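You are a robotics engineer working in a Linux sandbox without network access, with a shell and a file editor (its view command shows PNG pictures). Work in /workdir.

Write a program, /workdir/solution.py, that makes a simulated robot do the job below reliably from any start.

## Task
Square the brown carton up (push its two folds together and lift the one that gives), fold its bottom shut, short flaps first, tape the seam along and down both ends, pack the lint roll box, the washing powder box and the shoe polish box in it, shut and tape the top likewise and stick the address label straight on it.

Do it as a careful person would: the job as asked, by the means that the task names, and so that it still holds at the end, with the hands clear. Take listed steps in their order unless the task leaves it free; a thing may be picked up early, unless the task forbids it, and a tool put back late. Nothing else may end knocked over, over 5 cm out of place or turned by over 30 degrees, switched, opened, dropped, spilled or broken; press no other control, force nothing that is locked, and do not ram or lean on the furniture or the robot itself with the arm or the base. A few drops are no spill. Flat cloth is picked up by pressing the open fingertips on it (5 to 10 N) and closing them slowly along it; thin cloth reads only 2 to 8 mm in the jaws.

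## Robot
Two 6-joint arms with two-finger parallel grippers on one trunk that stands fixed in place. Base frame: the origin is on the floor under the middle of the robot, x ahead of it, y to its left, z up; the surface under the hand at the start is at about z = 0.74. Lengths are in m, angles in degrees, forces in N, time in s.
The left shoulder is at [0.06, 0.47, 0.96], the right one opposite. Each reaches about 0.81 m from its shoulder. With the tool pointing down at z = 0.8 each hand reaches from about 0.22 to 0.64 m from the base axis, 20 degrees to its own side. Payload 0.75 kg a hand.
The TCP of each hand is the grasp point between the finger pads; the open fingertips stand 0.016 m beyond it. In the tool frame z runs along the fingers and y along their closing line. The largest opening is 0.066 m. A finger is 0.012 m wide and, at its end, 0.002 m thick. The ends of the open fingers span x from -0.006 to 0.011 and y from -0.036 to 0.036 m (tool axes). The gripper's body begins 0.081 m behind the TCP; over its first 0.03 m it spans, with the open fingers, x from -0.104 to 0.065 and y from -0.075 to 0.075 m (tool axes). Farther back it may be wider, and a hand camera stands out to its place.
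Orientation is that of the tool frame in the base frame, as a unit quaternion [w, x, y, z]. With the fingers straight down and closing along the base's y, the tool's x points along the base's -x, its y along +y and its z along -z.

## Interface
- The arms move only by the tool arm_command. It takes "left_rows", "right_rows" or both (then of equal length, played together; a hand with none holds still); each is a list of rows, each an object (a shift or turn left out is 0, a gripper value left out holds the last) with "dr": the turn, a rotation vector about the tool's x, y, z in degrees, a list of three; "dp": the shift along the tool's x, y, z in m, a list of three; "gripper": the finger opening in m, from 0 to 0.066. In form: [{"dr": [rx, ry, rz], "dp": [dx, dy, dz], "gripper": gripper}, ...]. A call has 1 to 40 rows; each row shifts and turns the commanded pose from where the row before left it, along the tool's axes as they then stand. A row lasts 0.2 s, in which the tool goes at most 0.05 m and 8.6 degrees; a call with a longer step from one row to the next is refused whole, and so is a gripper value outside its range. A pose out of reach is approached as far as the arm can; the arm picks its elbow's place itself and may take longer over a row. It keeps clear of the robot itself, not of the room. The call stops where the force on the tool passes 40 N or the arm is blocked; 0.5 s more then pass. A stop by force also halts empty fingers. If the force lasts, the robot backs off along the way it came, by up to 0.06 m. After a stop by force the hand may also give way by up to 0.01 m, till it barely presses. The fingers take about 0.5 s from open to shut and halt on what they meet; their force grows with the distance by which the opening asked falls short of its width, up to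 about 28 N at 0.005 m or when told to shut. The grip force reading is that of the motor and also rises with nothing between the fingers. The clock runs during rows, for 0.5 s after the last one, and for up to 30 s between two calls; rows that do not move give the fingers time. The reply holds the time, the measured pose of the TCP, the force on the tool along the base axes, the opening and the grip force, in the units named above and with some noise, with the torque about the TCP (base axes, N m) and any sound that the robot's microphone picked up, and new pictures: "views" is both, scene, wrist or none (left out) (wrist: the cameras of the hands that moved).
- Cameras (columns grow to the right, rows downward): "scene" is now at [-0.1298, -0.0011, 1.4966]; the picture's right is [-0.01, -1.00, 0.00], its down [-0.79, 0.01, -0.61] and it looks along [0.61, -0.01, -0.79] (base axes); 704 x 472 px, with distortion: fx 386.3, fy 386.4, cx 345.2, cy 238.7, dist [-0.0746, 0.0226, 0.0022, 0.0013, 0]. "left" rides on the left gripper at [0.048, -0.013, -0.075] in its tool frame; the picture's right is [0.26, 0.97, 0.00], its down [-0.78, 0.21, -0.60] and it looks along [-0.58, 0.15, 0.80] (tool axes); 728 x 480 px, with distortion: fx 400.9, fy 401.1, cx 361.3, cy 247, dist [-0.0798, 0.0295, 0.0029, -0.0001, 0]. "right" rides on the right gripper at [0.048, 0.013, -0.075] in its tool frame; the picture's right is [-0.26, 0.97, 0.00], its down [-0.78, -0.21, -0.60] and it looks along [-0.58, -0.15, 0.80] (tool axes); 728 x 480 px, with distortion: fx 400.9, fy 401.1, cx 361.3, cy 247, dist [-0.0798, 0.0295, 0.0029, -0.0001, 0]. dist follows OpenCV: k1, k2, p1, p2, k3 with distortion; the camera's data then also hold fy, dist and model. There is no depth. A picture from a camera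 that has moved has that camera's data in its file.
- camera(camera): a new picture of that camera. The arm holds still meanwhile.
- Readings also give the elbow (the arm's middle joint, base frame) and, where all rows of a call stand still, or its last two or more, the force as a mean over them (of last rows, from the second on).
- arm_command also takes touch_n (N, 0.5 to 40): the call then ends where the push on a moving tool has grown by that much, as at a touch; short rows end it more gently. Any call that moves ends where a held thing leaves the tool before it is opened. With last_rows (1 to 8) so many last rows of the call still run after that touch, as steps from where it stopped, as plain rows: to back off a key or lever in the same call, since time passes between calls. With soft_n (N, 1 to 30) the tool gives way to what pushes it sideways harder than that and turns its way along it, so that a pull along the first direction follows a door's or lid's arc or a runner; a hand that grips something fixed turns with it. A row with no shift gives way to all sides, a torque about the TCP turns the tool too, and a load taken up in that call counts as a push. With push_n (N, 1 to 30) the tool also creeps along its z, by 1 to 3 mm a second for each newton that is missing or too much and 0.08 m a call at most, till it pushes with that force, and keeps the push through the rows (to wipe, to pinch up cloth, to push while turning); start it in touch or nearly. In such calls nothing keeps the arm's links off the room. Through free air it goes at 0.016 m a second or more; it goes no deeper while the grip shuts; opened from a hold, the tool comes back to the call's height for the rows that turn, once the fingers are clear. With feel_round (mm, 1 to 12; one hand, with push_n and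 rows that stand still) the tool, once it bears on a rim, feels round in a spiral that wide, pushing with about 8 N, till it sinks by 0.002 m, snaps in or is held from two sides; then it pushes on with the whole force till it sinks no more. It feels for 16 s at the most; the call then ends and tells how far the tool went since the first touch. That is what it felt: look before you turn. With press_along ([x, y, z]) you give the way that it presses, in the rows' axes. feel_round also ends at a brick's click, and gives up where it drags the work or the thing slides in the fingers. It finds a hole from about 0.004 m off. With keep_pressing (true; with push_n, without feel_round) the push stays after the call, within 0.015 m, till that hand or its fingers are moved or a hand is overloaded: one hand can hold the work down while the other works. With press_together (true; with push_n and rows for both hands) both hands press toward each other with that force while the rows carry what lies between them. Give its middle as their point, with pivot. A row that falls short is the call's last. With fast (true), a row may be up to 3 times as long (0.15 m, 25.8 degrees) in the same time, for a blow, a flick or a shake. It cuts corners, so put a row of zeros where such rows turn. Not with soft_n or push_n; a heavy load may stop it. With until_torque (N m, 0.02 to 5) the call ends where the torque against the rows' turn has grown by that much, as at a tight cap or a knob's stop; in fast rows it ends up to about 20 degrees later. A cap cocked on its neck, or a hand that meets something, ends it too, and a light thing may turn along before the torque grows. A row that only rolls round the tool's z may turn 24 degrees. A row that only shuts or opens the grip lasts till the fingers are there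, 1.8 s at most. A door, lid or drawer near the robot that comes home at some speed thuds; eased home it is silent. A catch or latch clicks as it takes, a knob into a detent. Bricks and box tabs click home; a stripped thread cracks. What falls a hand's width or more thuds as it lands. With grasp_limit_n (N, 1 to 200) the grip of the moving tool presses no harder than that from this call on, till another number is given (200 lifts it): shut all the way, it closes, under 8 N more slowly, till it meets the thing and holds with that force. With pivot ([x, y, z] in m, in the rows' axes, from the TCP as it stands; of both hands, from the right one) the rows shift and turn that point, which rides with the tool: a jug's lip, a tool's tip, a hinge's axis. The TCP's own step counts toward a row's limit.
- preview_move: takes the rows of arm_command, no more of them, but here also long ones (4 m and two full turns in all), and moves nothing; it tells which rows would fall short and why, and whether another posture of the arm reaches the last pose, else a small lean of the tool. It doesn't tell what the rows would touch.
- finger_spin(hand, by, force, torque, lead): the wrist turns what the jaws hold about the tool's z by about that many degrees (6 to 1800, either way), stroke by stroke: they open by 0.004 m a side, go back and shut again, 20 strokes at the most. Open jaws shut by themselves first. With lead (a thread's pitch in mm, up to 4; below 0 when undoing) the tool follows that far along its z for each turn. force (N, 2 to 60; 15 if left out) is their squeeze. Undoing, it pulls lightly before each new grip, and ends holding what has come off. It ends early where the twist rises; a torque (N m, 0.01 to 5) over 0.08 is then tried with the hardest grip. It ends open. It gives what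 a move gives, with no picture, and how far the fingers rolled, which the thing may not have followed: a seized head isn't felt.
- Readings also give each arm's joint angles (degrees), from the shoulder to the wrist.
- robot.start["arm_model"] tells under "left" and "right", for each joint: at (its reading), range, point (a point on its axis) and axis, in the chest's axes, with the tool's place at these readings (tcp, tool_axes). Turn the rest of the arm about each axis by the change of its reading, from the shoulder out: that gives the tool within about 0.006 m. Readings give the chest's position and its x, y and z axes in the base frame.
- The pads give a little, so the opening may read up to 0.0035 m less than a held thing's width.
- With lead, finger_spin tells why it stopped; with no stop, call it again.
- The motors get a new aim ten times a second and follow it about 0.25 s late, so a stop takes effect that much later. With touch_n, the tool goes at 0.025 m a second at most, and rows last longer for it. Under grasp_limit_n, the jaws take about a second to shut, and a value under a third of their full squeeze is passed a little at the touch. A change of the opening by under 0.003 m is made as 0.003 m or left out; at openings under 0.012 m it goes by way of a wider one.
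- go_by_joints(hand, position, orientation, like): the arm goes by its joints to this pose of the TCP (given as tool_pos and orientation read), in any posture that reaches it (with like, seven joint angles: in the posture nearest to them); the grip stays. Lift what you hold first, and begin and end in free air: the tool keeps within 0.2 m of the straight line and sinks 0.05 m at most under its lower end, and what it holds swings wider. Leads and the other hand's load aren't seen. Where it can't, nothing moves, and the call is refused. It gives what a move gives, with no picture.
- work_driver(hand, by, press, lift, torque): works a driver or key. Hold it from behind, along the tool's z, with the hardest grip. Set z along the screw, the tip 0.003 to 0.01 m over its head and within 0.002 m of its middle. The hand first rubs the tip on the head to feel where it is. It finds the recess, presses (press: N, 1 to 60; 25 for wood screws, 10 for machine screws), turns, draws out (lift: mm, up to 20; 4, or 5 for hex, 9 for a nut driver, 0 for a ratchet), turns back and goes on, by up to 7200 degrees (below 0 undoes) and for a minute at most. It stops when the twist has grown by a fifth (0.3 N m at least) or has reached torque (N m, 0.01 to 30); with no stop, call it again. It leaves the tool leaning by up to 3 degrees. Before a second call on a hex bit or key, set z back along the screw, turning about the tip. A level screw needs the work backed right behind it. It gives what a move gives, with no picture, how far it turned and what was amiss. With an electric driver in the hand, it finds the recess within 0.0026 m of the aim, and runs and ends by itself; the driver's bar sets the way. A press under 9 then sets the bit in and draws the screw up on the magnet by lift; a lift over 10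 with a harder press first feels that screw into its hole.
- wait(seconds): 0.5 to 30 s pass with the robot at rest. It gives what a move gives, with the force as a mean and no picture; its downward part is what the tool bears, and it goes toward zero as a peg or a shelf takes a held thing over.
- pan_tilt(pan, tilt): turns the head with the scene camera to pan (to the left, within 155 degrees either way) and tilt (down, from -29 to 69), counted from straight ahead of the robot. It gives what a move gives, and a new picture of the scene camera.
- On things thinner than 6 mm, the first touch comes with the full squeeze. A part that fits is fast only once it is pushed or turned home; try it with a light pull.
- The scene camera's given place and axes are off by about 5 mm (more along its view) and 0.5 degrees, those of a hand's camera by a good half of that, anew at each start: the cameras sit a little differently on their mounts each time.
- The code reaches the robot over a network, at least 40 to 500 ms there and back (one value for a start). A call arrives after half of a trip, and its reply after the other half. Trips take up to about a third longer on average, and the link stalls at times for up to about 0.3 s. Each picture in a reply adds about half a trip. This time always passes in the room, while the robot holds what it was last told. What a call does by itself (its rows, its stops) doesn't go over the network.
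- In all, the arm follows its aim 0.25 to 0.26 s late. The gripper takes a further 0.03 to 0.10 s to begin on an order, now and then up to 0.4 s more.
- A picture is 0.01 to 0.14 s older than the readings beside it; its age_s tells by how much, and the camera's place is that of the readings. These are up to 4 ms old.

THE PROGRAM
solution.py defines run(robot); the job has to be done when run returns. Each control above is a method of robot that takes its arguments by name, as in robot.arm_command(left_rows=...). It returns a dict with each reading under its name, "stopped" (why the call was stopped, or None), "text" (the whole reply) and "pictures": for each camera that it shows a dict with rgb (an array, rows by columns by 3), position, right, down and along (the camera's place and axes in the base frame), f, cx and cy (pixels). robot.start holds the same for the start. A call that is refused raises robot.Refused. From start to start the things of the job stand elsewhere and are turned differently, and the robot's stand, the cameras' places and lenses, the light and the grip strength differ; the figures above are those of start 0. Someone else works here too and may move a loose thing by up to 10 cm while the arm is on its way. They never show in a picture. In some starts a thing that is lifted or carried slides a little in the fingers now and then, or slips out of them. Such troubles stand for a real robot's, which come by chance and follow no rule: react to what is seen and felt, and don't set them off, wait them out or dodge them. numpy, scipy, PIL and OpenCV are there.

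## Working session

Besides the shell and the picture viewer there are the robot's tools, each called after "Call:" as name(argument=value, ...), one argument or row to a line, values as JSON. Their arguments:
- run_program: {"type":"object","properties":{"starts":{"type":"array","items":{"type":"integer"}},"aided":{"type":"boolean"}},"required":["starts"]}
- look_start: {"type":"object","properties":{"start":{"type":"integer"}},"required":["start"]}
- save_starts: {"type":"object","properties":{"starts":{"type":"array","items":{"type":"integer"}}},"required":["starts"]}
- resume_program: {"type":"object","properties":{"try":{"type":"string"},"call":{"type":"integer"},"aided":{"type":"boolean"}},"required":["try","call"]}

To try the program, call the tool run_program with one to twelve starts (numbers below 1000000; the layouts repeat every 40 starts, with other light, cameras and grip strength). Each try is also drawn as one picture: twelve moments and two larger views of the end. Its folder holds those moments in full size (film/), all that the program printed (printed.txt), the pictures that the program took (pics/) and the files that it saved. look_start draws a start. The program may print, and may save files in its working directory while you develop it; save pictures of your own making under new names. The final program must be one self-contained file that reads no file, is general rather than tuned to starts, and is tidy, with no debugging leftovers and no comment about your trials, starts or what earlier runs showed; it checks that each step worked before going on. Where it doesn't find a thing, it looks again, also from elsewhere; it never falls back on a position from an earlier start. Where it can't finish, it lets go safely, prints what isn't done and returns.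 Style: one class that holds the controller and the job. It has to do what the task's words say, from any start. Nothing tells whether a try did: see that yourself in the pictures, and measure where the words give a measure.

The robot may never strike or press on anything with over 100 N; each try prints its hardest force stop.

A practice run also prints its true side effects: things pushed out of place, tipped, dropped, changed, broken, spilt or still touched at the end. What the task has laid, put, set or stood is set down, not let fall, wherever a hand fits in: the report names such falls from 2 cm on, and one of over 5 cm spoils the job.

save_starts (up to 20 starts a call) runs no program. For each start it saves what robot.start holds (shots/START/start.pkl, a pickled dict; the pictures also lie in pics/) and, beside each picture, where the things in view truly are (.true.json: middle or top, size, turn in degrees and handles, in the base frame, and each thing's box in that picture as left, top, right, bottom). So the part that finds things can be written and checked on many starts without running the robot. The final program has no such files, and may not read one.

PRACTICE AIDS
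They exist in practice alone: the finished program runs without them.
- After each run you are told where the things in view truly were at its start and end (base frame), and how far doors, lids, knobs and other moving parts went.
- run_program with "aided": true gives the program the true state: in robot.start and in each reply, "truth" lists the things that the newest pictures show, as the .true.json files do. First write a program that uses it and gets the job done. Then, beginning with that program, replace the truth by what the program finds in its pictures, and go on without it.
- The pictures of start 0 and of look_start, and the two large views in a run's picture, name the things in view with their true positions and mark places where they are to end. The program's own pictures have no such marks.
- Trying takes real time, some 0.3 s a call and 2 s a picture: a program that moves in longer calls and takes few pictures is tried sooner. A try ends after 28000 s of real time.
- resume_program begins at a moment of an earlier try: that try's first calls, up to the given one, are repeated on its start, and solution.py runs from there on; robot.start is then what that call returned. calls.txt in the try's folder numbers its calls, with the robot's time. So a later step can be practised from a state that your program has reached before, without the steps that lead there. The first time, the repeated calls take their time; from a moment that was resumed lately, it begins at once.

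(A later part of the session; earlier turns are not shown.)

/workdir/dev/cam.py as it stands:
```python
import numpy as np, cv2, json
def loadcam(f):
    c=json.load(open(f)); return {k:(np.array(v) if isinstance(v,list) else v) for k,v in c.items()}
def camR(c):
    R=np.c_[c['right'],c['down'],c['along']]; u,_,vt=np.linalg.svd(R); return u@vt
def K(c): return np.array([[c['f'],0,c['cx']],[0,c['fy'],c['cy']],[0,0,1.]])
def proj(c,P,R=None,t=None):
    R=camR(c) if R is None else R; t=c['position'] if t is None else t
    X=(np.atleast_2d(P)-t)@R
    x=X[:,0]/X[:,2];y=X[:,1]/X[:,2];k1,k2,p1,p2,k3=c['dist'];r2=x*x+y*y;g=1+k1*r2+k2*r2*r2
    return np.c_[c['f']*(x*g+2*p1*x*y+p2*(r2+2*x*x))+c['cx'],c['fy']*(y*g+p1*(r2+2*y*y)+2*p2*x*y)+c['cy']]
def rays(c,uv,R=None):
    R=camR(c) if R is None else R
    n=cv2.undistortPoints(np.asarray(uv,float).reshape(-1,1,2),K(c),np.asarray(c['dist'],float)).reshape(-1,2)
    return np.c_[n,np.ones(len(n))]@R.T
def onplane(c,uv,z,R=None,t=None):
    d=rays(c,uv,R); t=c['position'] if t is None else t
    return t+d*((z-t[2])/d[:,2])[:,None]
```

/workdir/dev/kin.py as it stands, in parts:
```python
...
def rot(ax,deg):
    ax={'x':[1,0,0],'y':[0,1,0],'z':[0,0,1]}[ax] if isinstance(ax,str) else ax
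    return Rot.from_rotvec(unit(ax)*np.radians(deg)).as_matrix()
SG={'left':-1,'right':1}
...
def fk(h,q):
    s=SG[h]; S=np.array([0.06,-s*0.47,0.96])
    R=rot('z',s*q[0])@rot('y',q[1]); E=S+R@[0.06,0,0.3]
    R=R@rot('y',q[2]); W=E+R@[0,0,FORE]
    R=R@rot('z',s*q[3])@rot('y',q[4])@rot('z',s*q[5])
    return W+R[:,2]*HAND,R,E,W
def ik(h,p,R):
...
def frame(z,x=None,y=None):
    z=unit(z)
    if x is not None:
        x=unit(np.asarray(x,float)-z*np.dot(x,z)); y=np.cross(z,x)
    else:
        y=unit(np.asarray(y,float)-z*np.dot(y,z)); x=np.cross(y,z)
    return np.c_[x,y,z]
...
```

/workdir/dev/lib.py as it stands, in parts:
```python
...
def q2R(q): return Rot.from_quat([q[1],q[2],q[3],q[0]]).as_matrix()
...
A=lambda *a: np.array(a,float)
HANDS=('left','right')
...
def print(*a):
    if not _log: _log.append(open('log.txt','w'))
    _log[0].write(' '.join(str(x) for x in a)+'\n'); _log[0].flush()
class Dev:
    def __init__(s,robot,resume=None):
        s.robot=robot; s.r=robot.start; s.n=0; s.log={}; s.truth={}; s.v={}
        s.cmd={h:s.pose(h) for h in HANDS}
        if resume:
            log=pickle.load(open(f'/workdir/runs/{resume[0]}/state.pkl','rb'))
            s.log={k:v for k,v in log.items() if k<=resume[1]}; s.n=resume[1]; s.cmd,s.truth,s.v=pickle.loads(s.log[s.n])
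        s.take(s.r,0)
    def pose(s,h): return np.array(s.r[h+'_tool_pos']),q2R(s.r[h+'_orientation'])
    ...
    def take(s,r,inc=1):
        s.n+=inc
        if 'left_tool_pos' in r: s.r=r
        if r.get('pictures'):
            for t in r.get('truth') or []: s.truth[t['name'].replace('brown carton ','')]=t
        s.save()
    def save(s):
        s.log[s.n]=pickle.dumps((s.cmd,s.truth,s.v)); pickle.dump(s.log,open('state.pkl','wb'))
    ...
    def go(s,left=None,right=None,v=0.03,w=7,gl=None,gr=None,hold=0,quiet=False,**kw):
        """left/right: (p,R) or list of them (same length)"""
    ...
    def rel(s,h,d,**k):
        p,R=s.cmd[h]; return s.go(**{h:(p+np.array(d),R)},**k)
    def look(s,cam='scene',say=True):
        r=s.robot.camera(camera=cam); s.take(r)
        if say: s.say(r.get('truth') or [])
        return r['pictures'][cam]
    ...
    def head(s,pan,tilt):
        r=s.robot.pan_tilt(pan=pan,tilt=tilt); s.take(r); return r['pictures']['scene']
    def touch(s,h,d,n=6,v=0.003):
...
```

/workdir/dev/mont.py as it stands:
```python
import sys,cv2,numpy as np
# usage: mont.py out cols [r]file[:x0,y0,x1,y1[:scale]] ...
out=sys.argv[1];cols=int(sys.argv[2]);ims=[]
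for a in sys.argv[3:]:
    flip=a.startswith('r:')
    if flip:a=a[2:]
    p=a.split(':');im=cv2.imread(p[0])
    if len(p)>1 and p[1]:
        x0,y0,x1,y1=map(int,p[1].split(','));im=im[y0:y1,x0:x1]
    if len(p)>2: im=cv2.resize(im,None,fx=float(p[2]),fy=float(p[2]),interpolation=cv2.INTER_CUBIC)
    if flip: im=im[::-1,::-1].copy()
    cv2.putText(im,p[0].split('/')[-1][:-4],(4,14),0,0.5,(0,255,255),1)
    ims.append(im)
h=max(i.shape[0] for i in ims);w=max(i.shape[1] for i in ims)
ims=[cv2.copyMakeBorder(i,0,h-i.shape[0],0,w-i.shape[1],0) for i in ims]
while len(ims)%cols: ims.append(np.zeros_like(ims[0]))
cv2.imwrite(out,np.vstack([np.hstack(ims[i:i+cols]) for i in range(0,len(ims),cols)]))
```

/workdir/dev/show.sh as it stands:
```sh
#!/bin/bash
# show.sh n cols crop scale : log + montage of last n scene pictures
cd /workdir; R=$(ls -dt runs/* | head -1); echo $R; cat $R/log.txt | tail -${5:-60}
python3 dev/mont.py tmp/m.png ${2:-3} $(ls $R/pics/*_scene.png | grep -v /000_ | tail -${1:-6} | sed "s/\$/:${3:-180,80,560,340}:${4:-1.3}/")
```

View /workdir/tmp/m.png

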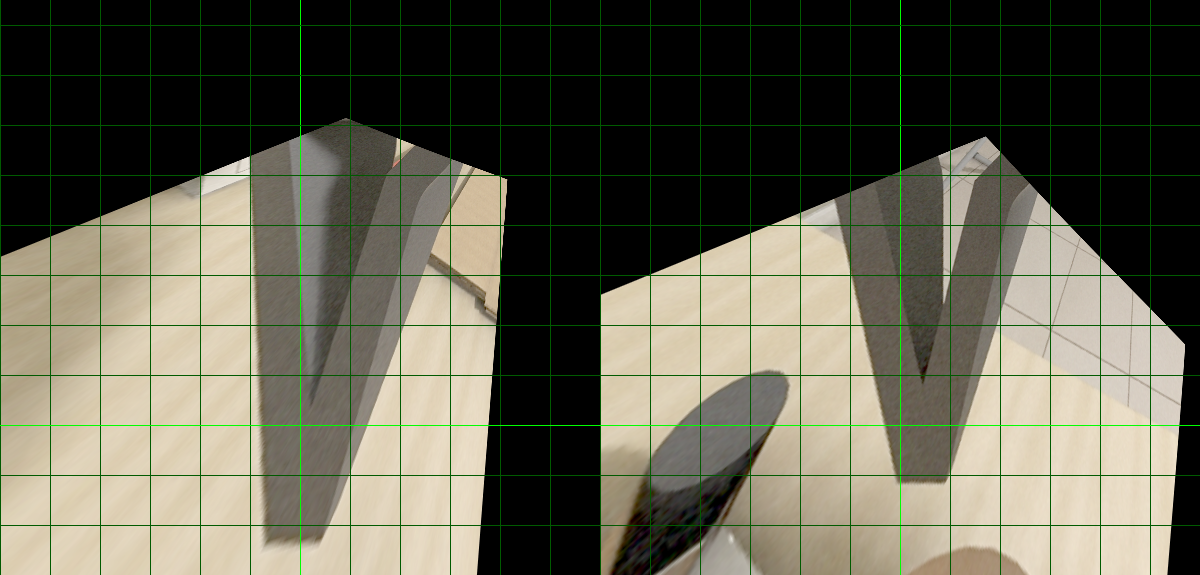

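```bash
cd /workdir && cat > solution.py <<'EOF'
import sys; sys.path.insert(0,'/workdir/dev')
from lib import *
def run(robot):
    d=Dev(robot)
    d.head(0,52)
    x=0.405; T=0.74
    def RR(t): return frame(A(0,np.sin(np.radians(t)),-np.cos(np.radians(t))),x=A(-1,0,0))
    def RL(t): return frame(A(0,-np.sin(np.radians(t)),-np.cos(np.radians(t))),y=A(1,0,0))
    def at(p,R,tip=A(0.0,0,0.016)): return (np.array(p)-R@tip,R)
    tr=A(0.0025,-0.033,0.016)
    d.go(left=at([x,0.135,0.90],RL(35)),right=at([x,-0.275,0.90],RR(33),tr),gl=0.06,gr=0.066,quiet=True)
    d.go(left=at([x,0.135,0.765],RL(35)),right=at([x,-0.275,0.765],RR(33),tr),quiet=True)
    for h in HANDS:
        d.touch(h,[0,0,-0.035])
        d.rel(h,[0,0,0.001],v=0.003)
    d.rel('left',[0,-0.018,0],v=0.004)
    d.rel('right',[0,0.035,0],v=0.003,views='both'); d.look()
    p0,R0=d.cmd['right']
    for a in (4,8,15,25,40,55,70,85,95):
        p=p0+A(0,0.15*(1-np.cos(np.radians(a)))+0.002,0.15*np.sin(np.radians(a)))
        d.go(right=(p,R0),v=0.006)
        d.look()
    d.rel('right',[0,-0.06,0.0],v=0.01); d.look()
    d.rel('right',[0,-0.06,0.05],v=0.01); d.look()
EOF
```

```text
(no output)
```

Call:
run_program(
  starts=[0],
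  aided=true,
)

```text
start 0: the program ran to its end; ended at 40 s after 33 calls; force stops 0; side effects: post carton right is still touched; picture: runs/009_start0/film.png
truly, at the start (base frame, m): brown carton middle [0.405, 0.005, 0.742], turned -90.0 degrees; lint roll box middle [0.595, 0.079, 0.763], turned 138.0 degrees; brown carton inside top [0.36, 0.005, 0.818], turned -90.0 degrees; washing powder box middle [0.629, -0.098, 0.76], turned 10.0 degrees; shoe polish box middle [0.6, -0.205, 0.758], turned -177.0 degrees; address label middle [0.55, 0.22, 0.815], turned -90.0 degrees; brown carton back bottom flap middle [0.316, -0.145, 0.751], turned to 0.0 degrees (shut 90.0, open 0.0); brown carton back wall middle [0.405, -0.145, 0.751], turned to 178.0 degrees (shut 90.0, open 0.0); brown carton left bottom flap middle [0.32, 0.04, 0.748], turned to 0.0 degrees (shut 90.0, open 0.0); brown carton front bottom flap middle [0.316, 0.005, 0.742], turned to 0.0 degrees (shut 90.0, open 0.0); brown carton back top flap middle [0.494, -0.145, 0.751], turned to 0.0 degrees (shut 90.0, open 0.0); brown carton left wall middle [0.405, 0.04, 0.748], turned to 2.0 degrees (shut 90.0, open 0.0); brown carton left top flap middle [0.49, 0.04, 0.748], turned to 0.0 degrees (shut 90.0, open 0.0); brown carton front top flap middle [0.494, 0.005, 0.742], turned to 0.0 degrees (shut 90.0, open 0.0); label feeder middle [0.576, 0.22, 0.777], turned -90.0 degrees; red tape gun middle [0.444, -0.403, 0.769], turned 5.0 degrees
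truly, at the end (base frame, m): brown carton middle [0.403, 0.022, 0.799], turned -92.0 degrees; lint roll box middle [0.595, 0.079, 0.763], turned 138.0 degrees; brown carton inside top [0.36, 0.064, 0.864], turned -92.0 degrees; washing powder box middle [0.629, -0.098, 0.76], turned 10.0 degrees; shoe polish box middle [0.6, -0.205, 0.758], turned -177.0 degrees; address label middle [0.55, 0.22, 0.815], turned -90.0 degrees; brown carton left wall middle [0.405, 0.055, 0.786], turned to 2.0 degrees (shut 90.0, open 0.0); brown carton right wall middle [0.397, -0.134, 0.899], turned to 2.0 degrees (shut 90.0, open 0.0); brown carton right top flap middle [0.482, -0.137, 0.899], turned to -0.0 degrees (shut 90.0, open 0.0); brown carton left bottom flap middle [0.32, 0.059, 0.786], turned to 0.0 degrees (shut 90.0, open 0.0); brown carton back wall middle [0.399, -0.101, 0.886], turned to 178.0 degrees (shut 90.0, open 0.0); brown carton left top flap middle [0.49, 0.052, 0.786], turned to 0.0 degrees (shut 90.0, open 0.0); brown carton right bottom flap middle [0.313, -0.131, 0.899], turned to -0.0 degrees (shut 90.0, open 0.0); brown carton back top flap middle [0.487, -0.104, 0.886], turned to 0.0 degrees (shut 90.0, open 0.0); brown carton front bottom flap middle [0.315, 0.025, 0.799], turned to 0.0 degrees (shut 90.0, open 0.0); brown carton front top flap middle [0.492, 0.019, 0.799], turned to 0.0 degrees (shut 90.0, open 0.0)
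truly, parts that move: brown carton back bottom flap turns from 90 (shut) to 0 (open) degrees: 0 at the start, 0 to 0 on the way, 0 at the end; brown carton back wall turns from 90 (shut) to 0 (open) degrees: 178 at the start, 178 to 178 on the way, 178 at the end; brown carton left bottom flap turns from 90 (shut) to 0 (open) degrees: 0 at the start, 0 to 0 on the way, 0 at the end; brown carton front bottom flap turns from 90 (shut) to 0 (open) degrees: 0 at the start, 0 to 0 on the way, 0 at the end; brown carton back top flap turns from 90 (shut) to 0 (open) degrees: 0 at the start, 0 to 0 on the way, 0 at the end; brown carton left wall turns from 90 (shut) to 0 (open) degrees: 2 at the start, 2 to 2 on the way, 2 at the end; brown carton left top flap turns from 90 (shut) to 0 (open) degrees: 0 at the start, 0 to 0 on the way, 0 at the end; brown carton front top flap turns from 90 (shut) to 0 (open) degrees: 0 at the start, 0 to 0 on the way, 0 at the end
```

```bash
/workdir/dev/show.sh 12 3
```

```text
runs/009_start0
#4 l [0.405  0.1431 0.7586] lag [0.  1.1 0. ] [0.1 0.2 0.2] F [-2.1, 0.9, 4.2] w 0.0598 q [  32   37  107   64   33 -113]
     ['stopped in row 10 (left hand)']
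#5 l [0.4051 0.143  0.7586] lag [-0.1  1.2  0. ] [0.4 0.2 0.5] F [-0.1, 0.5, 2.4] w 0.0602 q [  32   37  107   64   33 -114]
     ['stopped in row 4 (left hand)']
#6 l [0.4051 0.143  0.7586] lag [-0.1  1.2  1. ] [0.4 0.2 0.5] F [0.2, -0.8, 1.7] w 0.0602 q [  32   37  107   64   33 -114]
#7 r [ 0.4092 -0.254   0.7701] lag [-1.7 -2.  -8.7] [-0.7  0.4 -0.2] F [-2.7, -1.0, 2.6] w 0.0659 q [ 17  30 117  60  38 -34]
#8 r [ 0.4086 -0.2539  0.7692] lag [-1.1 -2.1 -6.8] [-0.7  0.3 -0.3] F [-2.1, -0.8, 2.6] w 0.0659 q [ 17  30 117  60  38 -34]
#9 l [0.4035 0.1272 0.7621] lag [ 1.5 -1.  -2.5] [ 0.4 -0.3  0.2] F [-4.5, 3.0, 2.9] w 0.06 q [  33   37  105   63   33 -110]
#10 r [ 0.4142 -0.2319  0.7681] lag [-6.7 10.9 -5.7] [-0.2  0.4  1. ] F [-3.5, -7.4, 2.6] w 0.0659 q [ 20  32 115  60  36 -30]
#11 T KB=0 KT=0 Kw=178 brown carton:[0.408, 0.01, 0.742] y-90.0 t0 fB=0 fT=0 inside:[0.363, 0.01, 0.818] y-90.0 tNone lB=0 lT=0 lw=2 rT=-0 rw=2
#12 r [ 0.4124 -0.2312  0.7679] lag [-4.9 12.5  5. ] [ 0.2 -0.4  1.2] F [0.5, -4.4, -5.0] w 0.0659 q [ 20  31 115  58  36 -27]
#13 T KB=0 KT=0 Kw=178 brown carton:[0.407, 0.01, 0.742] y-90.0 t0 fB=0 fT=0 inside:[0.362, 0.011, 0.819] y-90.0 tNone lB=0 lT=0 lw=2 rT=-0 rw=2
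#14 r [ 0.4119 -0.2302  0.7767] lag [-4.4 12.6  6.6] [ 0.4 -0.6  1.3] F [0.0, -4.4, -5.1] w 0.0659 q [ 21  30 115  57  37 -25]
#15 T KB=0 KT=0 Kw=178 brown carton:[0.407, 0.011, 0.744] y-90.0 t1 fB=0 fT=0 inside:[0.362, 0.013, 0.821] y-90.0 tNone lB=0 lT=0 lw=2 rT=-0 rw=2
#16 r [ 0.4118 -0.2285  0.7949] lag [-4.3 14.6  6.3] [ 0.5 -0.5  1.4] F [-0.4, -4.3, -4.1] w 0.0659 q [ 21  27 115  54  38 -21]
#17 T KB=0 KT=0 Kw=178 brown carton:[0.407, 0.012, 0.75] y-91.0 t4 fB=0 fT=0 inside:[0.363, 0.018, 0.826] y-91.0 tNone lB=0 lT=0 lw=2 rT=-0 rw=2
#18 r [ 0.4105 -0.2151  0.8202] lag [-3.  10.1  5.6] [ 0.2 -0.6  0.8] F [0.3, -2.4, -5.1] w 0.0659 q [ 23  24 113  50  41 -15]
#19 T KB=0 KT=0 Kw=178 brown carton:[0.408, 0.014, 0.76] y-91.0 t10 fB=0 fT=0 inside:[0.363, 0.028, 0.836] y-91.0 tNone lB=0 lT=0 lw=2 rT=-0 rw=2
#20 r [ 0.4085 -0.1902  0.8532] lag [-1.   6.3  5.6] [ 0.3 -0.7  0.4] F [0.0, -1.7, -4.6] w 0.0659 q [ 26  21 110  45  43  -6]
#21 T KB=0 KT=0 Kw=178 brown carton:[0.407, 0.017, 0.774] y-92.0 t17 fB=0 fT=0 inside:[0.363, 0.041, 0.848] y-92.0 tNone lB=0 lT=0 lw=2 rT=-0 rw=2
#22 r [ 0.408  -0.1604  0.8786] lag [-0.5  5.3  6.7] [ 0.4 -0.7  0.3] F [-0.1, -0.9, -3.7] w 0.0659 q [ 30  20 105  42  45   3]
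#23 T KB=0 KT=0 Kw=178 brown carton:[0.405, 0.021, 0.786] y-93.0 t24 fB=0 inside:[0.362, 0.054, 0.856] y-93.0 tNone lB=0 lT=0 lw=2 rB=-0 rT=-0 rw=2
#24 r [ 0.4085 -0.1235  0.9054] lag [-1.   3.2 -2.1] [-0.1  0.2  0.2] F [-2.4, -2.2, -1.4] w 0.0659 q [34 20 99 38 47 11]
#25 T KB=0 KT=0 Kw=178 brown carton:[0.404, 0.026, 0.799] y-93.0 t32 fB=0 inside:[0.361, 0.069, 0.865] y-93.0 tNone lB=0 lT=0 lw=2 rB=-0 rT=-0 rw=2
#26 r [ 0.4265 -0.1009  0.9219] lag [-19.   18.8 -10.1] [-0.2  1.8  1.5] F [-6.2, -12.9, 6.4] w 0.0659 q [36 23 92 34 48 17]
#27 T KB=0 KT=0 Kw=178 brown carton:[0.408, 0.031, 0.807] y-90.0 t36 fB=0 inside:[0.365, 0.077, 0.869] y-90.0 tNone lB=0 lT=0 lw=2 rB=-0 rT=-0 rw=2
#28 r [ 0.4395 -0.0876  0.9263] lag [-32.   31.6 -14.5] [-0.2  2.1  3. ] F [-5.5, -18.8, 11.0] w 0.0659 q [37 25 87 32 48 21]
#29 T KB=0 KT=0 Kw=178 brown carton:[0.417, 0.041, 0.808] y-90.0 t37 fB=0 inside:[0.373, 0.087, 0.869] y-90.0 tNone lB=0 lT=0 lw=2 rB=-0 rT=-0 rw=2
#30 r [ 0.4095 -0.1163  0.9074] lag [-2.   0.3  4.4] [ 0.4 -0.2 -0.2] F [4.0, 3.7, -1.8] w 0.0659 q [35 21 97 37 48 13]
#31 T KB=0 KT=0 Kw=178 brown carton:[0.403, 0.026, 0.802] y-92.0 t33 fB=0 inside:[0.361, 0.07, 0.866] y-92.0 tNone lB=0 lT=0 lw=2 rB=-0 rT=-0 rw=2
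#32 r [ 0.4102 -0.1756  0.9599] lag [-2.7 -0.4  1.9] [-0.2 -0.1  0.1] F [5.2, 3.5, -1.8] w 0.0659 q [ 28  12 101  36  56  11]
#33 T KT=0 Kw=178 brown carton:[0.403, 0.022, 0.799] y-92.0 t32 fB=0 fT=0 inside:[0.36, 0.064, 0.864] y-92.0 tNone lB=0 lT=0 lw=2 rB=-0 rT=-0 rw=2
```

View /workdir/tmp/m.png

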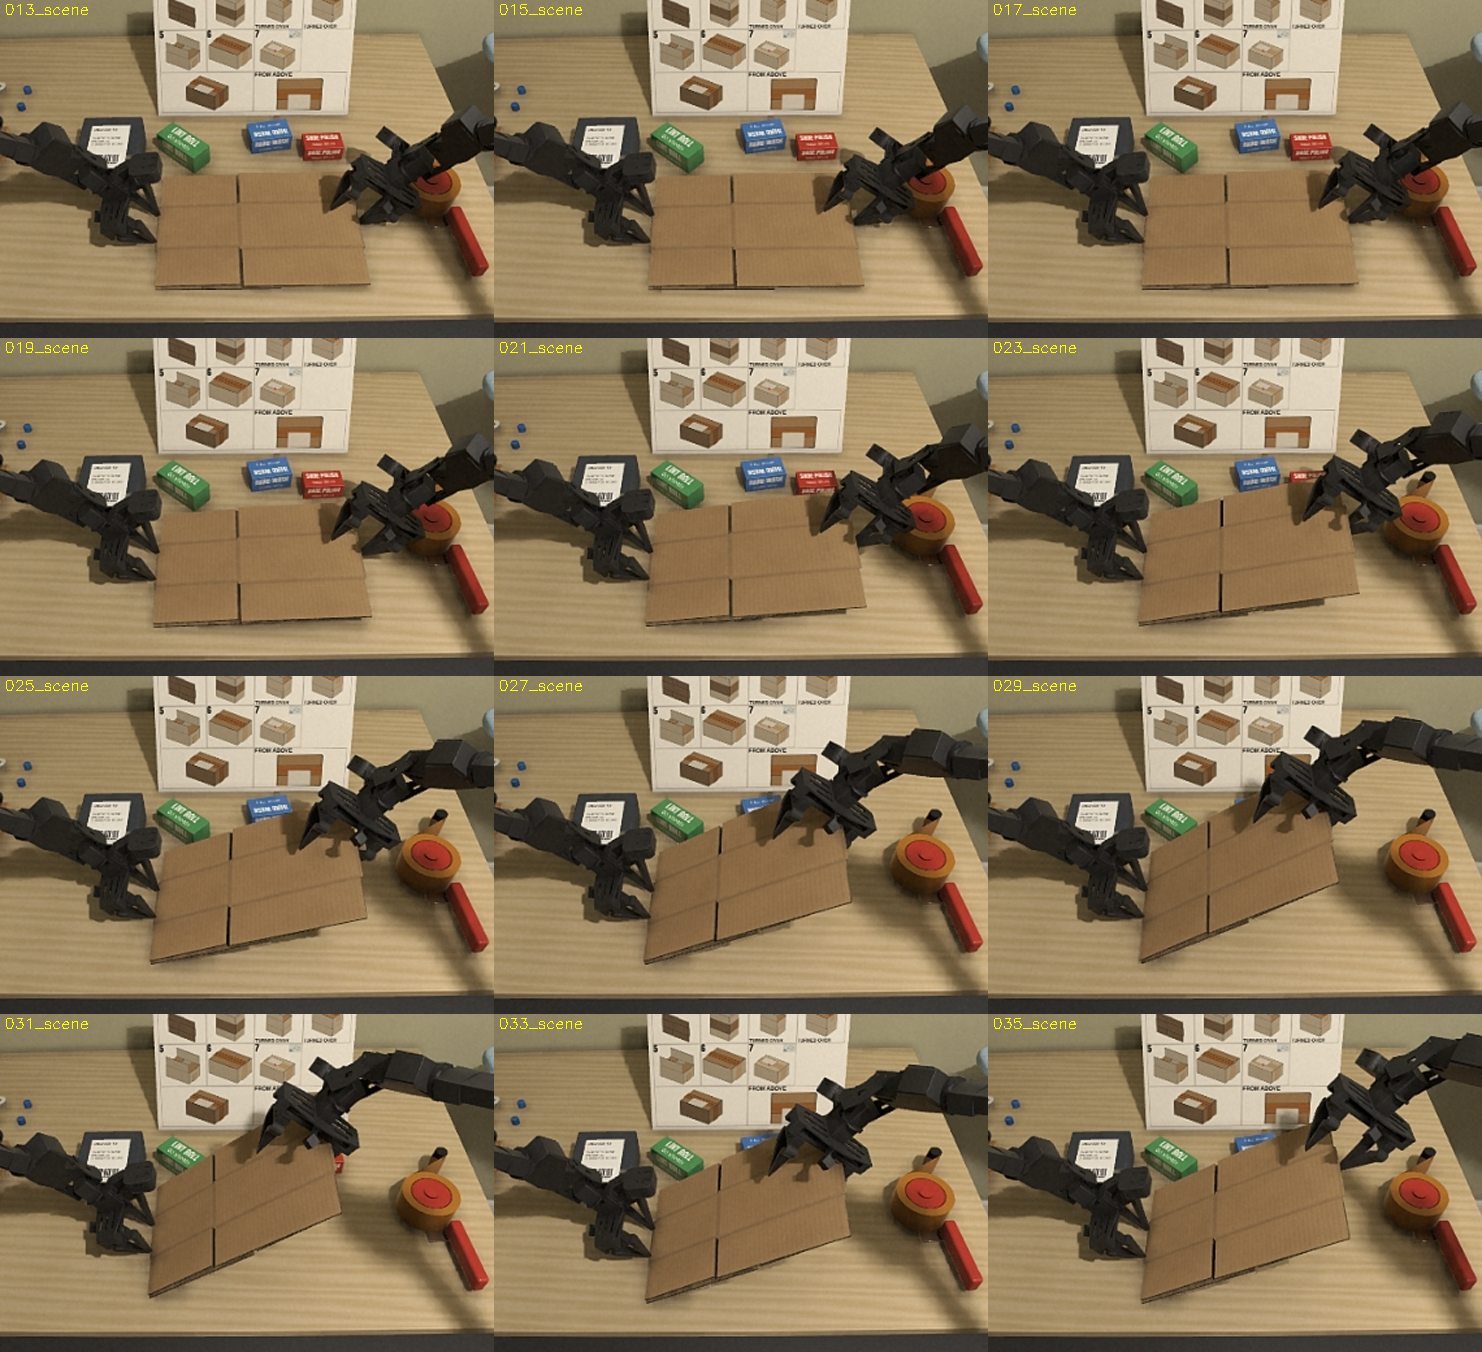

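```bash
cd /workdir && python3 - <<'EOF'
s=open('dev/lib.py').read()
s=s.replace("""        s.save()
    def save(s):""","""        s.rec.append((s.n,dict(s.cmd),{k:v for k,v in r.items() if k not in ('pictures','text')},list(r.get('pictures') or []))); pickle.dump(s.rec,open('rec.pkl','wb'))
        s.save()
    def save(s):""").replace("s.log={}; s.truth={}","s.rec=[]; s.log={}; s.truth={}")
open('dev/lib.py','w').write(s)
EOF
cat > solution.py <<'EOF'
import sys; sys.path.insert(0,'/workdir/dev')
from lib import *
def run(robot):
    d=Dev(robot,('009_start0',18))
    for i in range(9):
        u=A(0,np.cos(np.radians(10)),-np.sin(np.radians(10)))
        pr,Rr=d.cmd['right'];pl,Rl=d.cmd['left']
        d.go(right=(pr+u*0.008+A(-0.003,0,0),Rr),left=(pl-A(0,0.004,0)+A(-0.002,0,0),Rl),v=0.003,hold=2)
        d.look()
EOF
```

```text
(no output)
```

Call:
resume_program(
  try="009_start0",
  call=18,
  aided=true,
)

```text
start 0: the program ran to its end; ended at 41 s after 18 calls; force stops 0; side effects: post carton back is still touched; post carton left is still touched; post carton right is still touched; picture: runs/010_start0/film.png
truly, at the start (base frame, m): brown carton middle [0.405, 0.005, 0.742], turned -90.0 degrees; lint roll box middle [0.595, 0.079, 0.763], turned 138.0 degrees; brown carton inside top [0.36, 0.005, 0.818], turned -90.0 degrees; washing powder box middle [0.629, -0.098, 0.76], turned 10.0 degrees; shoe polish box middle [0.6, -0.205, 0.758], turned -177.0 degrees; address label middle [0.55, 0.22, 0.815], turned -90.0 degrees; brown carton back bottom flap middle [0.316, -0.145, 0.751], turned to 0.0 degrees (shut 90.0, open 0.0); brown carton back wall middle [0.405, -0.145, 0.751], turned to 178.0 degrees (shut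 90.0, open 0.0); brown carton left bottom flap middle [0.32, 0.04, 0.748], turned to 0.0 degrees (shut 90.0, open 0.0); brown carton front bottom flap middle [0.316, 0.005, 0.742], turned to 0.0 degrees (shut 90.0, open 0.0); brown carton back top flap middle [0.494, -0.145, 0.751], turned to 0.0 degrees (shut 90.0, open 0.0); brown carton left wall middle [0.405, 0.04, 0.748], turned to 2.0 degrees (shut 90.0, open 0.0); brown carton left top flap middle [0.49, 0.04, 0.748], turned to 0.0 degrees (shut 90.0, open 0.0); brown carton front top flap middle [0.494, 0.005, 0.742], turned to 0.0 degrees (shut 90.0, open 0.0); label feeder middle [0.576, 0.22, 0.777], turned -90.0 degrees; red tape gun middle [0.444, -0.403, 0.769], turned 5.0 degrees
truly, at the end (base frame, m): brown carton middle [0.403, 0.002, 0.776], turned -91.0 degrees; lint roll box middle [0.595, 0.079, 0.763], turned 138.0 degrees; brown carton inside top [0.359, 0.026, 0.849], turned -91.0 degrees; washing powder box middle [0.629, -0.098, 0.76], turned 10.0 degrees; shoe polish box middle [0.6, -0.205, 0.758], turned -177.0 degrees; address label middle [0.55, 0.22, 0.815], turned -90.0 degrees; brown carton back wall middle [0.401, -0.138, 0.831], turned to 178.0 degrees (shut 90.0, open 0.0); brown carton left wall middle [0.404, 0.037, 0.771], turned to 2.1 degrees (shut 90.0, open 0.0); brown carton back top flap middle [0.489, -0.14, 0.831], turned to 0.0 degrees (shut 90.0, open 0.0); brown carton back bottom flap middle [0.312, -0.136, 0.831], turned to 0.0 degrees (shut 90.0, open 0.0); brown carton left bottom flap middle [0.319, 0.039, 0.771], turned to 0.0 degrees (shut 90.0, open 0.0); brown carton left top flap middle [0.489, 0.035, 0.771], turned to 0.0 degrees (shut 90.0, open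 0.0); brown carton front bottom flap middle [0.314, 0.003, 0.776], turned to 0.0 degrees (shut 90.0, open 0.0); brown carton front top flap middle [0.492, 0.0, 0.776], turned to 0.0 degrees (shut 90.0, open 0.0); label feeder middle [0.576, 0.22, 0.777], turned -90.0 degrees; red tape gun middle [0.444, -0.403, 0.769], turned 5.0 degrees
truly, parts that move: brown carton back bottom flap turns from 90 (shut) to 0 (open) degrees: 0 at the start, 0 to 0 on the way, 0 at the end; brown carton back wall turns from 90 (shut) to 0 (open) degrees: 178 at the start, 178 to 178 on the way, 178 at the end; brown carton left bottom flap turns from 90 (shut) to 0 (open) degrees: 0 at the start, 0 to 0 on the way, 0 at the end; brown carton front bottom flap turns from 90 (shut) to 0 (open) degrees: 0 at the start, 0 to 0 on the way, 0 at the end; brown carton back top flap turns from 90 (shut) to 0 (open) degrees: 0 at the start, 0 to 0 on the way, 0 at the end; brown carton left wall turns from 90 (shut) to 0 (open) degrees: 2 at the start, 2 to 2.1 on the way, 2.1 at the end; brown carton left top flap turns from 90 (shut) to 0 (open) degrees: 0 at the start, 0 to 0 on the way, 0 at the end; brown carton front top flap turns from 90 (shut) to 0 (open) degrees: 0 at the start, 0 to 0 on the way, 0 at the end
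```

```bash
/workdir/dev/show.sh 3 3; cd /workdir; head -30 $(ls -dt runs/* | head -1)/calls.txt | tail -15
```

```text
runs/010_start0
#19 l [0.4087 0.1293 0.7621] lag [-5.7 -7.1 -2.5] [ 0.3 -0.  -0.8] F [-3.0, 6.2, 4.4] w 0.0602 q [  33   37  105   63   33 -109]
#19 r [ 0.4049 -0.2039  0.8209] lag [-0.4  6.8  3.5] [ 0.2 -0.8  0.1] F [-0.3, -1.4, -3.3] w 0.0659 q [ 24  24 113  50  40 -14]
#20 T KB=0 KT=0 Kw=178 brown carton:[0.406, 0.013, 0.764] y-92.0 t12 fB=0 fT=0 inside:[0.362, 0.03, 0.839] y-92.0 tNone lB=0 lT=0 lw=2
#21 l [0.4081 0.1255 0.7628] lag [-7.1 -7.3 -3.2] [ 0.3  0.2 -0.8] F [-1.9, 5.9, 4.5] w 0.0598 q [  34   38  104   63   32 -109]
#21 r [ 0.4035 -0.1964  0.8218] lag [-2.   7.2  1.2] [ 0.2 -0.4  0.2] F [-0.6, -3.9, -0.9] w 0.0659 q [ 26  24 113  50  40 -13]
#22 T KB=0 KT=0 Kw=178 brown carton:[0.405, 0.01, 0.767] y-92.0 t13 fB=0 fT=0 inside:[0.362, 0.03, 0.842] y-92.0 tNone lB=0 lT=0 lw=2
#23 l [0.403  0.1185 0.7632] lag [-4.  -4.3 -3.6] [ 0.3  0.1 -0.5] F [-2.7, 4.4, 4.6] w 0.0602 q [  35   38  104   63   32 -108]
#23 r [ 0.3985 -0.1853  0.8224] lag [ 0.   4.  -0.8] [ 0.  -0.2 -0.2] F [-1.9, -1.8, -1.8] w 0.0659 q [ 27  24 113  51  39 -12]
#24 T KB=0 KT=0 Kw=178 brown carton:[0.4, 0.005, 0.772] y-92.0 t16 fB=0 fT=0 inside:[0.357, 0.027, 0.845] y-92.0 tNone lB=0 lT=0 lw=2
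#25 l [0.4017 0.1154 0.7633] lag [-4.7 -5.2 -3.7] [ 0.3  0.1 -0.5] F [-2.7, 4.3, 3.8] w 0.06 q [  35   38  104   63   32 -108]
#25 r [ 0.3968 -0.1787  0.8226] lag [-1.3  5.2 -2.4] [-0.1  0.1 -0.2] F [-1.6, -1.8, -0.9] w 0.0659 q [ 28  24 112  51  38 -12]
#26 T KB=0 KT=0 Kw=178 brown carton:[0.399, 0.003, 0.774] y-92.0 t17 fB=0 fT=0 inside:[0.355, 0.027, 0.847] y-92.0 tNone lB=0 lT=0 lw=2
#27 l [0.401  0.1135 0.7631] lag [-6.  -7.3 -3.5] [ 0.4  0.1 -0.6] F [-4.3, 8.1, 7.8] w 0.0598 q [  35   38  104   63   32 -107]
#27 r [ 0.3957 -0.1724  0.8237] lag [-3.2  6.8 -4.9] [-0.1  0.3 -0. ] F [-3.7, -4.9, 1.8] w 0.0659 q [ 29  24 112  51  37 -11]
#28 T KB=0 KT=0 Kw=178 brown carton:[0.399, 0.001, 0.776] y-92.0 t18 fB=0 fT=0 inside:[0.355, 0.027, 0.849] y-92.0 tNone lB=0 lT=0 lw=2
#29 l [0.4014 0.1132 0.763 ] lag [ -8.4 -11.   -3.4] [ 0.3  0.1 -1. ] F [-5.2, 10.2, 10.3] w 0.0598 q [  36   38  104   63   31 -107]
#29 r [ 0.3997 -0.1718  0.8245] lag [-10.2  14.1  -7.1] [0.  1.  0.7] F [-4.1, -11.4, 4.8] w 0.0659 q [ 29  24 112  51  37 -11]
#30 T KB=0 KT=0 Kw=178 brown carton:[0.4, 0.001, 0.777] y-92.0 t19 fB=0 fT=0 inside:[0.356, 0.027, 0.85] y-92.0 tNone lB=0 lT=0 lw=2
#31 l [0.4022 0.113  0.763 ] lag [-11.2 -14.8  -3.4] [ 0.2 -0.  -1.4] F [-6.5, 15.4, 12.9] w 0.0598 q [  36   38  104   63   31 -106]
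#31 r [ 0.4032 -0.1723  0.8225] lag [-16.7  22.5  -6.4] [0.2 1.5 1. ] F [-4.5, -18.3, 6.1] w 0.0659 q [ 29  25 112  51  36 -10]
#32 T KB=0 KT=0 Kw=178 brown carton:[0.401, 0.001, 0.776] y-92.0 t18 fB=0 fT=0 inside:[0.357, 0.027, 0.849] y-92.0 tNone lB=0 lT=0 lw=2
#33 l [0.4031 0.1129 0.7632] lag [-14.1 -18.7  -3.6] [-0.  -0.1 -1.8] F [-8.9, 17.8, 15.8] w 0.0595 q [  36   38  104   62   31 -106]
#33 r [ 0.4068 -0.1722  0.8218] lag [-23.3  30.2  -7.1] [0.3 1.9 1.5] F [-4.0, -20.4, 7.1] w 0.0661 q [ 29  25 111  51  35 -10]
#34 T KB=0 KT=0 Kw=178 brown carton:[0.402, 0.001, 0.776] y-91.0 t18 fB=0 fT=0 inside:[0.358, 0.027, 0.849] y-91.0 tNone lB=0 lT=0 lw=2
#35 l [0.4038 0.1131 0.763 ] lag [-16.8 -22.9  -3.4] [-0.1 -0.1 -2.1] F [-11.0, 24.8, 18.5] w 0.0595 q [  36   38  104   62   31 -105]
#35 r [ 0.4098 -0.1726  0.8206] lag [-29.3  38.5  -7.3] [0.7 2.2 2.2] F [-5.9, -29.1, 10.6] w 0.0661 q [ 29  25 111  51  35 -10]
#36 T KB=0 KT=0 Kw=178 brown carton:[0.403, 0.002, 0.776] y-91.0 t18 fB=0 fT=0 inside:[0.359, 0.026, 0.849] y-91.0 tNone lB=0 lT=0 lw=2
16 23.6 s arm_command
17 23.6 s camera
18 25.3 s arm_command
19 26.9 s arm_command
20 27.0 s camera
21 28.7 s arm_command
22 28.8 s camera
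23 30.5 s arm_command
24 30.6 s camera
25 32.2 s arm_command
26 32.4 s camera
27 34.0 s arm_command
28 34.1 s camera
29 35.9 s arm_command
30 36.0 s camera
```

View /workdir/tmp/m.png

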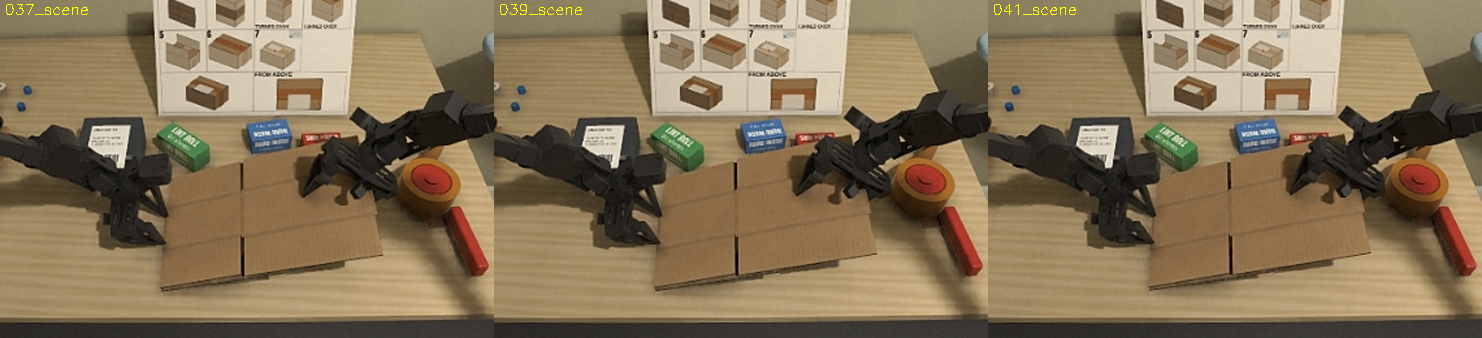

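```bash
cd /workdir && cat >> dev/kin.py <<'EOF'
def jac(h,q):
    s=SG[h]; S=np.array([0.06,-s*0.47,0.96]); P,R,E,W=fk(h,q)
    R1=rot('z',s*q[0]); R3=R1@rot('y',q[1]+q[2]); R4=R3@rot('z',s*q[3])
    ax=[s*R1[:,2],R1[:,1],R1[:,1],s*R3[:,2],R4[:,1],s*R[:,2]]; pt=[S,S,E,W,W,W]
    return np.array([np.r_[np.cross(a,P-p),a] for a,p in zip(ax,pt)]).T
def iknear(h,p,R,q):
    c=ik(h,p,R)
    return min(c,key=lambda x:np.abs(x-q).sum()) if c else None
EOF
cat > tmp/stiff.py <<'EOF'
import sys;sys.path.insert(0,'/workdir/dev')
from lib import *
import builtins; print=builtins.print
np.set_printoptions(precision=2)
rec=pickle.load(open('runs/010_start0/rec.pkl','rb'))
for h in HANDS:
  for n,cmd,r,pics in rec:
    if h+'_force' not in r or pics: continue
    q0=np.delete(r[h+'_joint angles'],2)
    q=iknear(h,np.array(r[h+'_tool_pos']),q2R(r[h+'_orientation']),q0)
    qc=iknear(h,*cmd[h],q)
    F=np.r_[r.get(h+'_mean force',r[h+'_force']),r[h+'_moment']]
    print(h,n,'dq',qc-q,'tau',-jac(h,q).T@F)
EOF
python3 tmp/stiff.py
```

```text
left 18 dq [ 1.    0.4  -0.25 -0.05 -0.6   0.15] tau [ 0.62  0.79 -1.48  0.32 -0.63 -0.03]
left 19 dq [ 1.23  0.4  -0.32 -0.28 -0.36  0.5 ] tau [ 0.87  1.02 -1.34  0.41 -0.54  0.05]
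left 21 dq [ 1.33  0.43 -0.19 -0.15 -0.37  0.53] tau [ 1.19  1.57 -0.92  0.37 -0.56  0.05]
left 23 dq [ 0.81  0.52 -0.26 -0.16 -0.33  0.37] tau [ 0.67  1.24 -0.86  0.26 -0.48  0.03]
left 25 dq [ 0.95  0.55 -0.27 -0.07 -0.38  0.32] tau [ 0.67  1.22 -0.83  0.23 -0.46  0.02]
left 27 dq [ 1.29  0.57 -0.45 -0.43 -0.43  0.92] tau [ 0.95  1.88 -1.36  0.37 -0.84  0.02]
left 29 dq [ 1.8   0.66 -0.63 -0.33 -0.45  0.93] tau [ 1.7   2.75 -1.37  0.4  -0.71  0.  ]
left 31 dq [ 2.37  0.72 -0.66  0.11 -0.63  0.7 ] tau [ 2.55  3.14 -2.63  0.76 -0.97  0.02]
left 33 dq [ 2.94  0.83 -0.74  0.53 -0.77  0.34] tau [ 2.87  3.3  -3.49  1.01 -1.33  0.03]
left 35 dq [ 3.53  0.91 -0.94  0.65 -0.88  0.56] tau [ 4.26  4.42 -4.27  1.26 -1.51  0.01]
right 18 dq [ 1.42 -0.58 -0.26  0.13 -0.18  0.54] tau [ 0.7  -1.39 -0.78  0.31  0.42 -0.04]
right 19 dq [ 0.98 -0.37 -0.17  0.26 -0.67  0.37] tau [ 0.89 -1.5  -1.23  0.58  0.07  0.07]
right 21 dq [ 1.06 -0.06 -0.1   0.49 -0.63  0.16] tau [ 0.93 -1.2  -1.42  0.59 -0.11  0.06]
right 23 dq [ 0.58  0.25 -0.24  0.22 -0.56  0.36] tau [ 0.26 -0.72 -1.32  0.41 -0.42  0.06]
right 25 dq [ 0.83  0.48 -0.28  0.2  -0.65  0.66] tau [ 0.13 -0.42 -0.94  0.34 -0.38  0.11]
right 27 dq [ 1.11  0.82 -0.24  0.56 -0.79  0.38] tau [ 0.65 -0.06 -1.73  0.55 -0.7   0.08]
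right 29 dq [ 2.25  1.23 -0.35  0.93 -0.57  0.73] tau [ 2.28  0.49 -2.7   0.99 -0.83  0.13]
right 31 dq [ 3.54  1.25 -0.46  1.2  -0.57  1.58] tau [ 4.26  1.11 -3.28  1.42 -0.73  0.2 ]
right 33 dq [ 4.79  1.42 -0.56  1.44 -0.62  2.23] tau [ 5.1   1.18 -3.43  1.61 -0.58  0.25]
right 35 dq [ 5.95  1.64 -0.77  2.06 -0.61  2.28] tau [ 7.55  2.11 -4.43  2.15 -0.88  0.36]
```

```bash
cd /workdir && python3 - <<'EOF'
import cv2,numpy as np
a=cv2.imread('runs/006_start0/pics/003_left.png')[::-1,::-1];b=cv2.imread('runs/006_start0/pics/003_right.png')[::-1,::-1]
g=lambda im:(255*(im/255.)**0.5).astype(np.uint8)
z=lambda im:cv2.resize(g(im),None,fx=5,fy=5,interpolation=cv2.INTER_CUBIC)
cv2.imwrite('tmp/m.png',np.vstack([np.hstack([z(a[335:405,120:240]),z(a[410:480,450:570])]),np.hstack([z(b[410:480,130:250]),z(b[325:395,450:570])])]))
EOF
```

```text
(no output)
```

View /workdir/tmp/m.png

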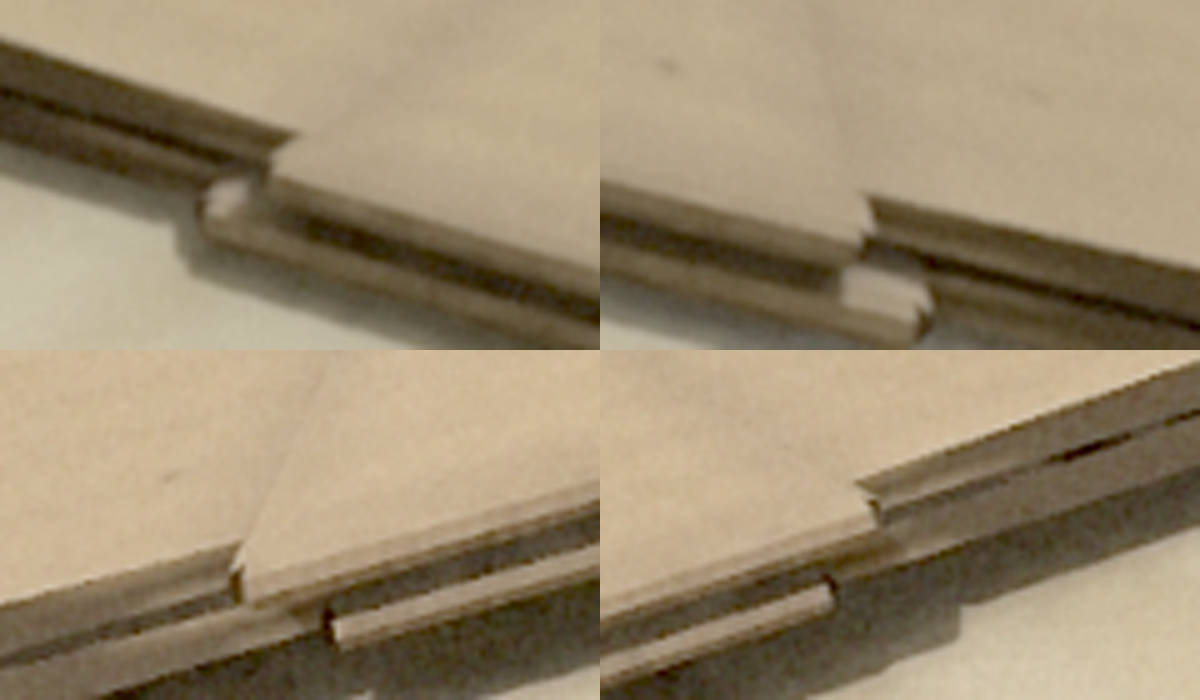

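```bash
cd /workdir && cat >> dev/lib.py <<'EOF'
    KQ=A(1.25,4.6,4.0,1.0,1.6,0.2)
    def loaded(s,h,p,R,F,tip=A(0,0,0)):
        """command that makes the tool at (p,R) exert F at tool point tip"""
        q=iknear(h,p,R,s.q(h)); F=np.array(F,float)
        P,R2,_,_=fk(h,q+jac(h,q).T@np.r_[F,np.cross(R@tip,F)]/s.KQ)
        return P,R2
def at(p,R,tip=A(0.0,0,0.016)): return (np.array(p)-R@tip,R)
def sn(a): return np.sin(np.radians(a))
def cs(a): return np.cos(np.radians(a))
EOF
cat > solution.py <<'EOF'
import sys; sys.path.insert(0,'/workdir/dev')
from lib import *
def run(robot):
    d=Dev(robot)
    d.head(0,52)
    x=0.405; T=0.74
    R={'right':frame(A(0,sn(25),-cs(25)),x=-X),'left':frame(A(0,-sn(25),-cs(25)),x=-X)}
    tip={'right':A(0.0025,-0.033,0.016),'left':A(0.0025,0.033,0.016)}
    y={'left':0.135,'right':-0.275}
    for z in (0.9,0.76): d.go(**{h:at([x,y[h],z],R[h],tip[h]) for h in HANDS},gl=0.066,gr=0.066,quiet=True)
    z0={}
    for h in HANDS:
        d.touch(h,[0,0,-0.045]); z0[h]=(d.pose(h)[0]+d.pose(h)[1]@tip[h])[2]
    print(z0)
    tp=lambda h:d.pose(h)[0]+d.pose(h)[1]@tip[h]
    goal={'left':A(x,0.118,z0['left']+0.003),'right':A(x,-0.258,z0['right']+0.008)}
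    off={h:A(0,0,0) for h in HANDS}
    def servo(F,n=2):
        for i in range(n):
            d.go(**{h:d.loaded(h,*at(goal[h]+off[h],R[h],tip[h]),F*A(0,SG[h],0),tip[h]) for h in HANDS},v=0.005,hold=2,quiet=True)
            for h in HANDS:
                e=goal[h]-tp(h); print(F,h,'err',np.round(e*1000,1),d.r[h+'_mean force']); off[h]+=e*A(.7,0,.7)
    servo(0,3); d.look(); d.look('left',False); d.look('right',False)
    goal['left'][1]=0.114;goal['right'][1]=-0.254
    for F in (5,12,20,27): servo(F); d.look()
    for k in range(3):
        goal['right'][2]+=0.006; servo(27,1); d.look()
    servo(33); d.look(); d.look('left',False); d.look('right',False)
EOF
```

```text
(no output)
```

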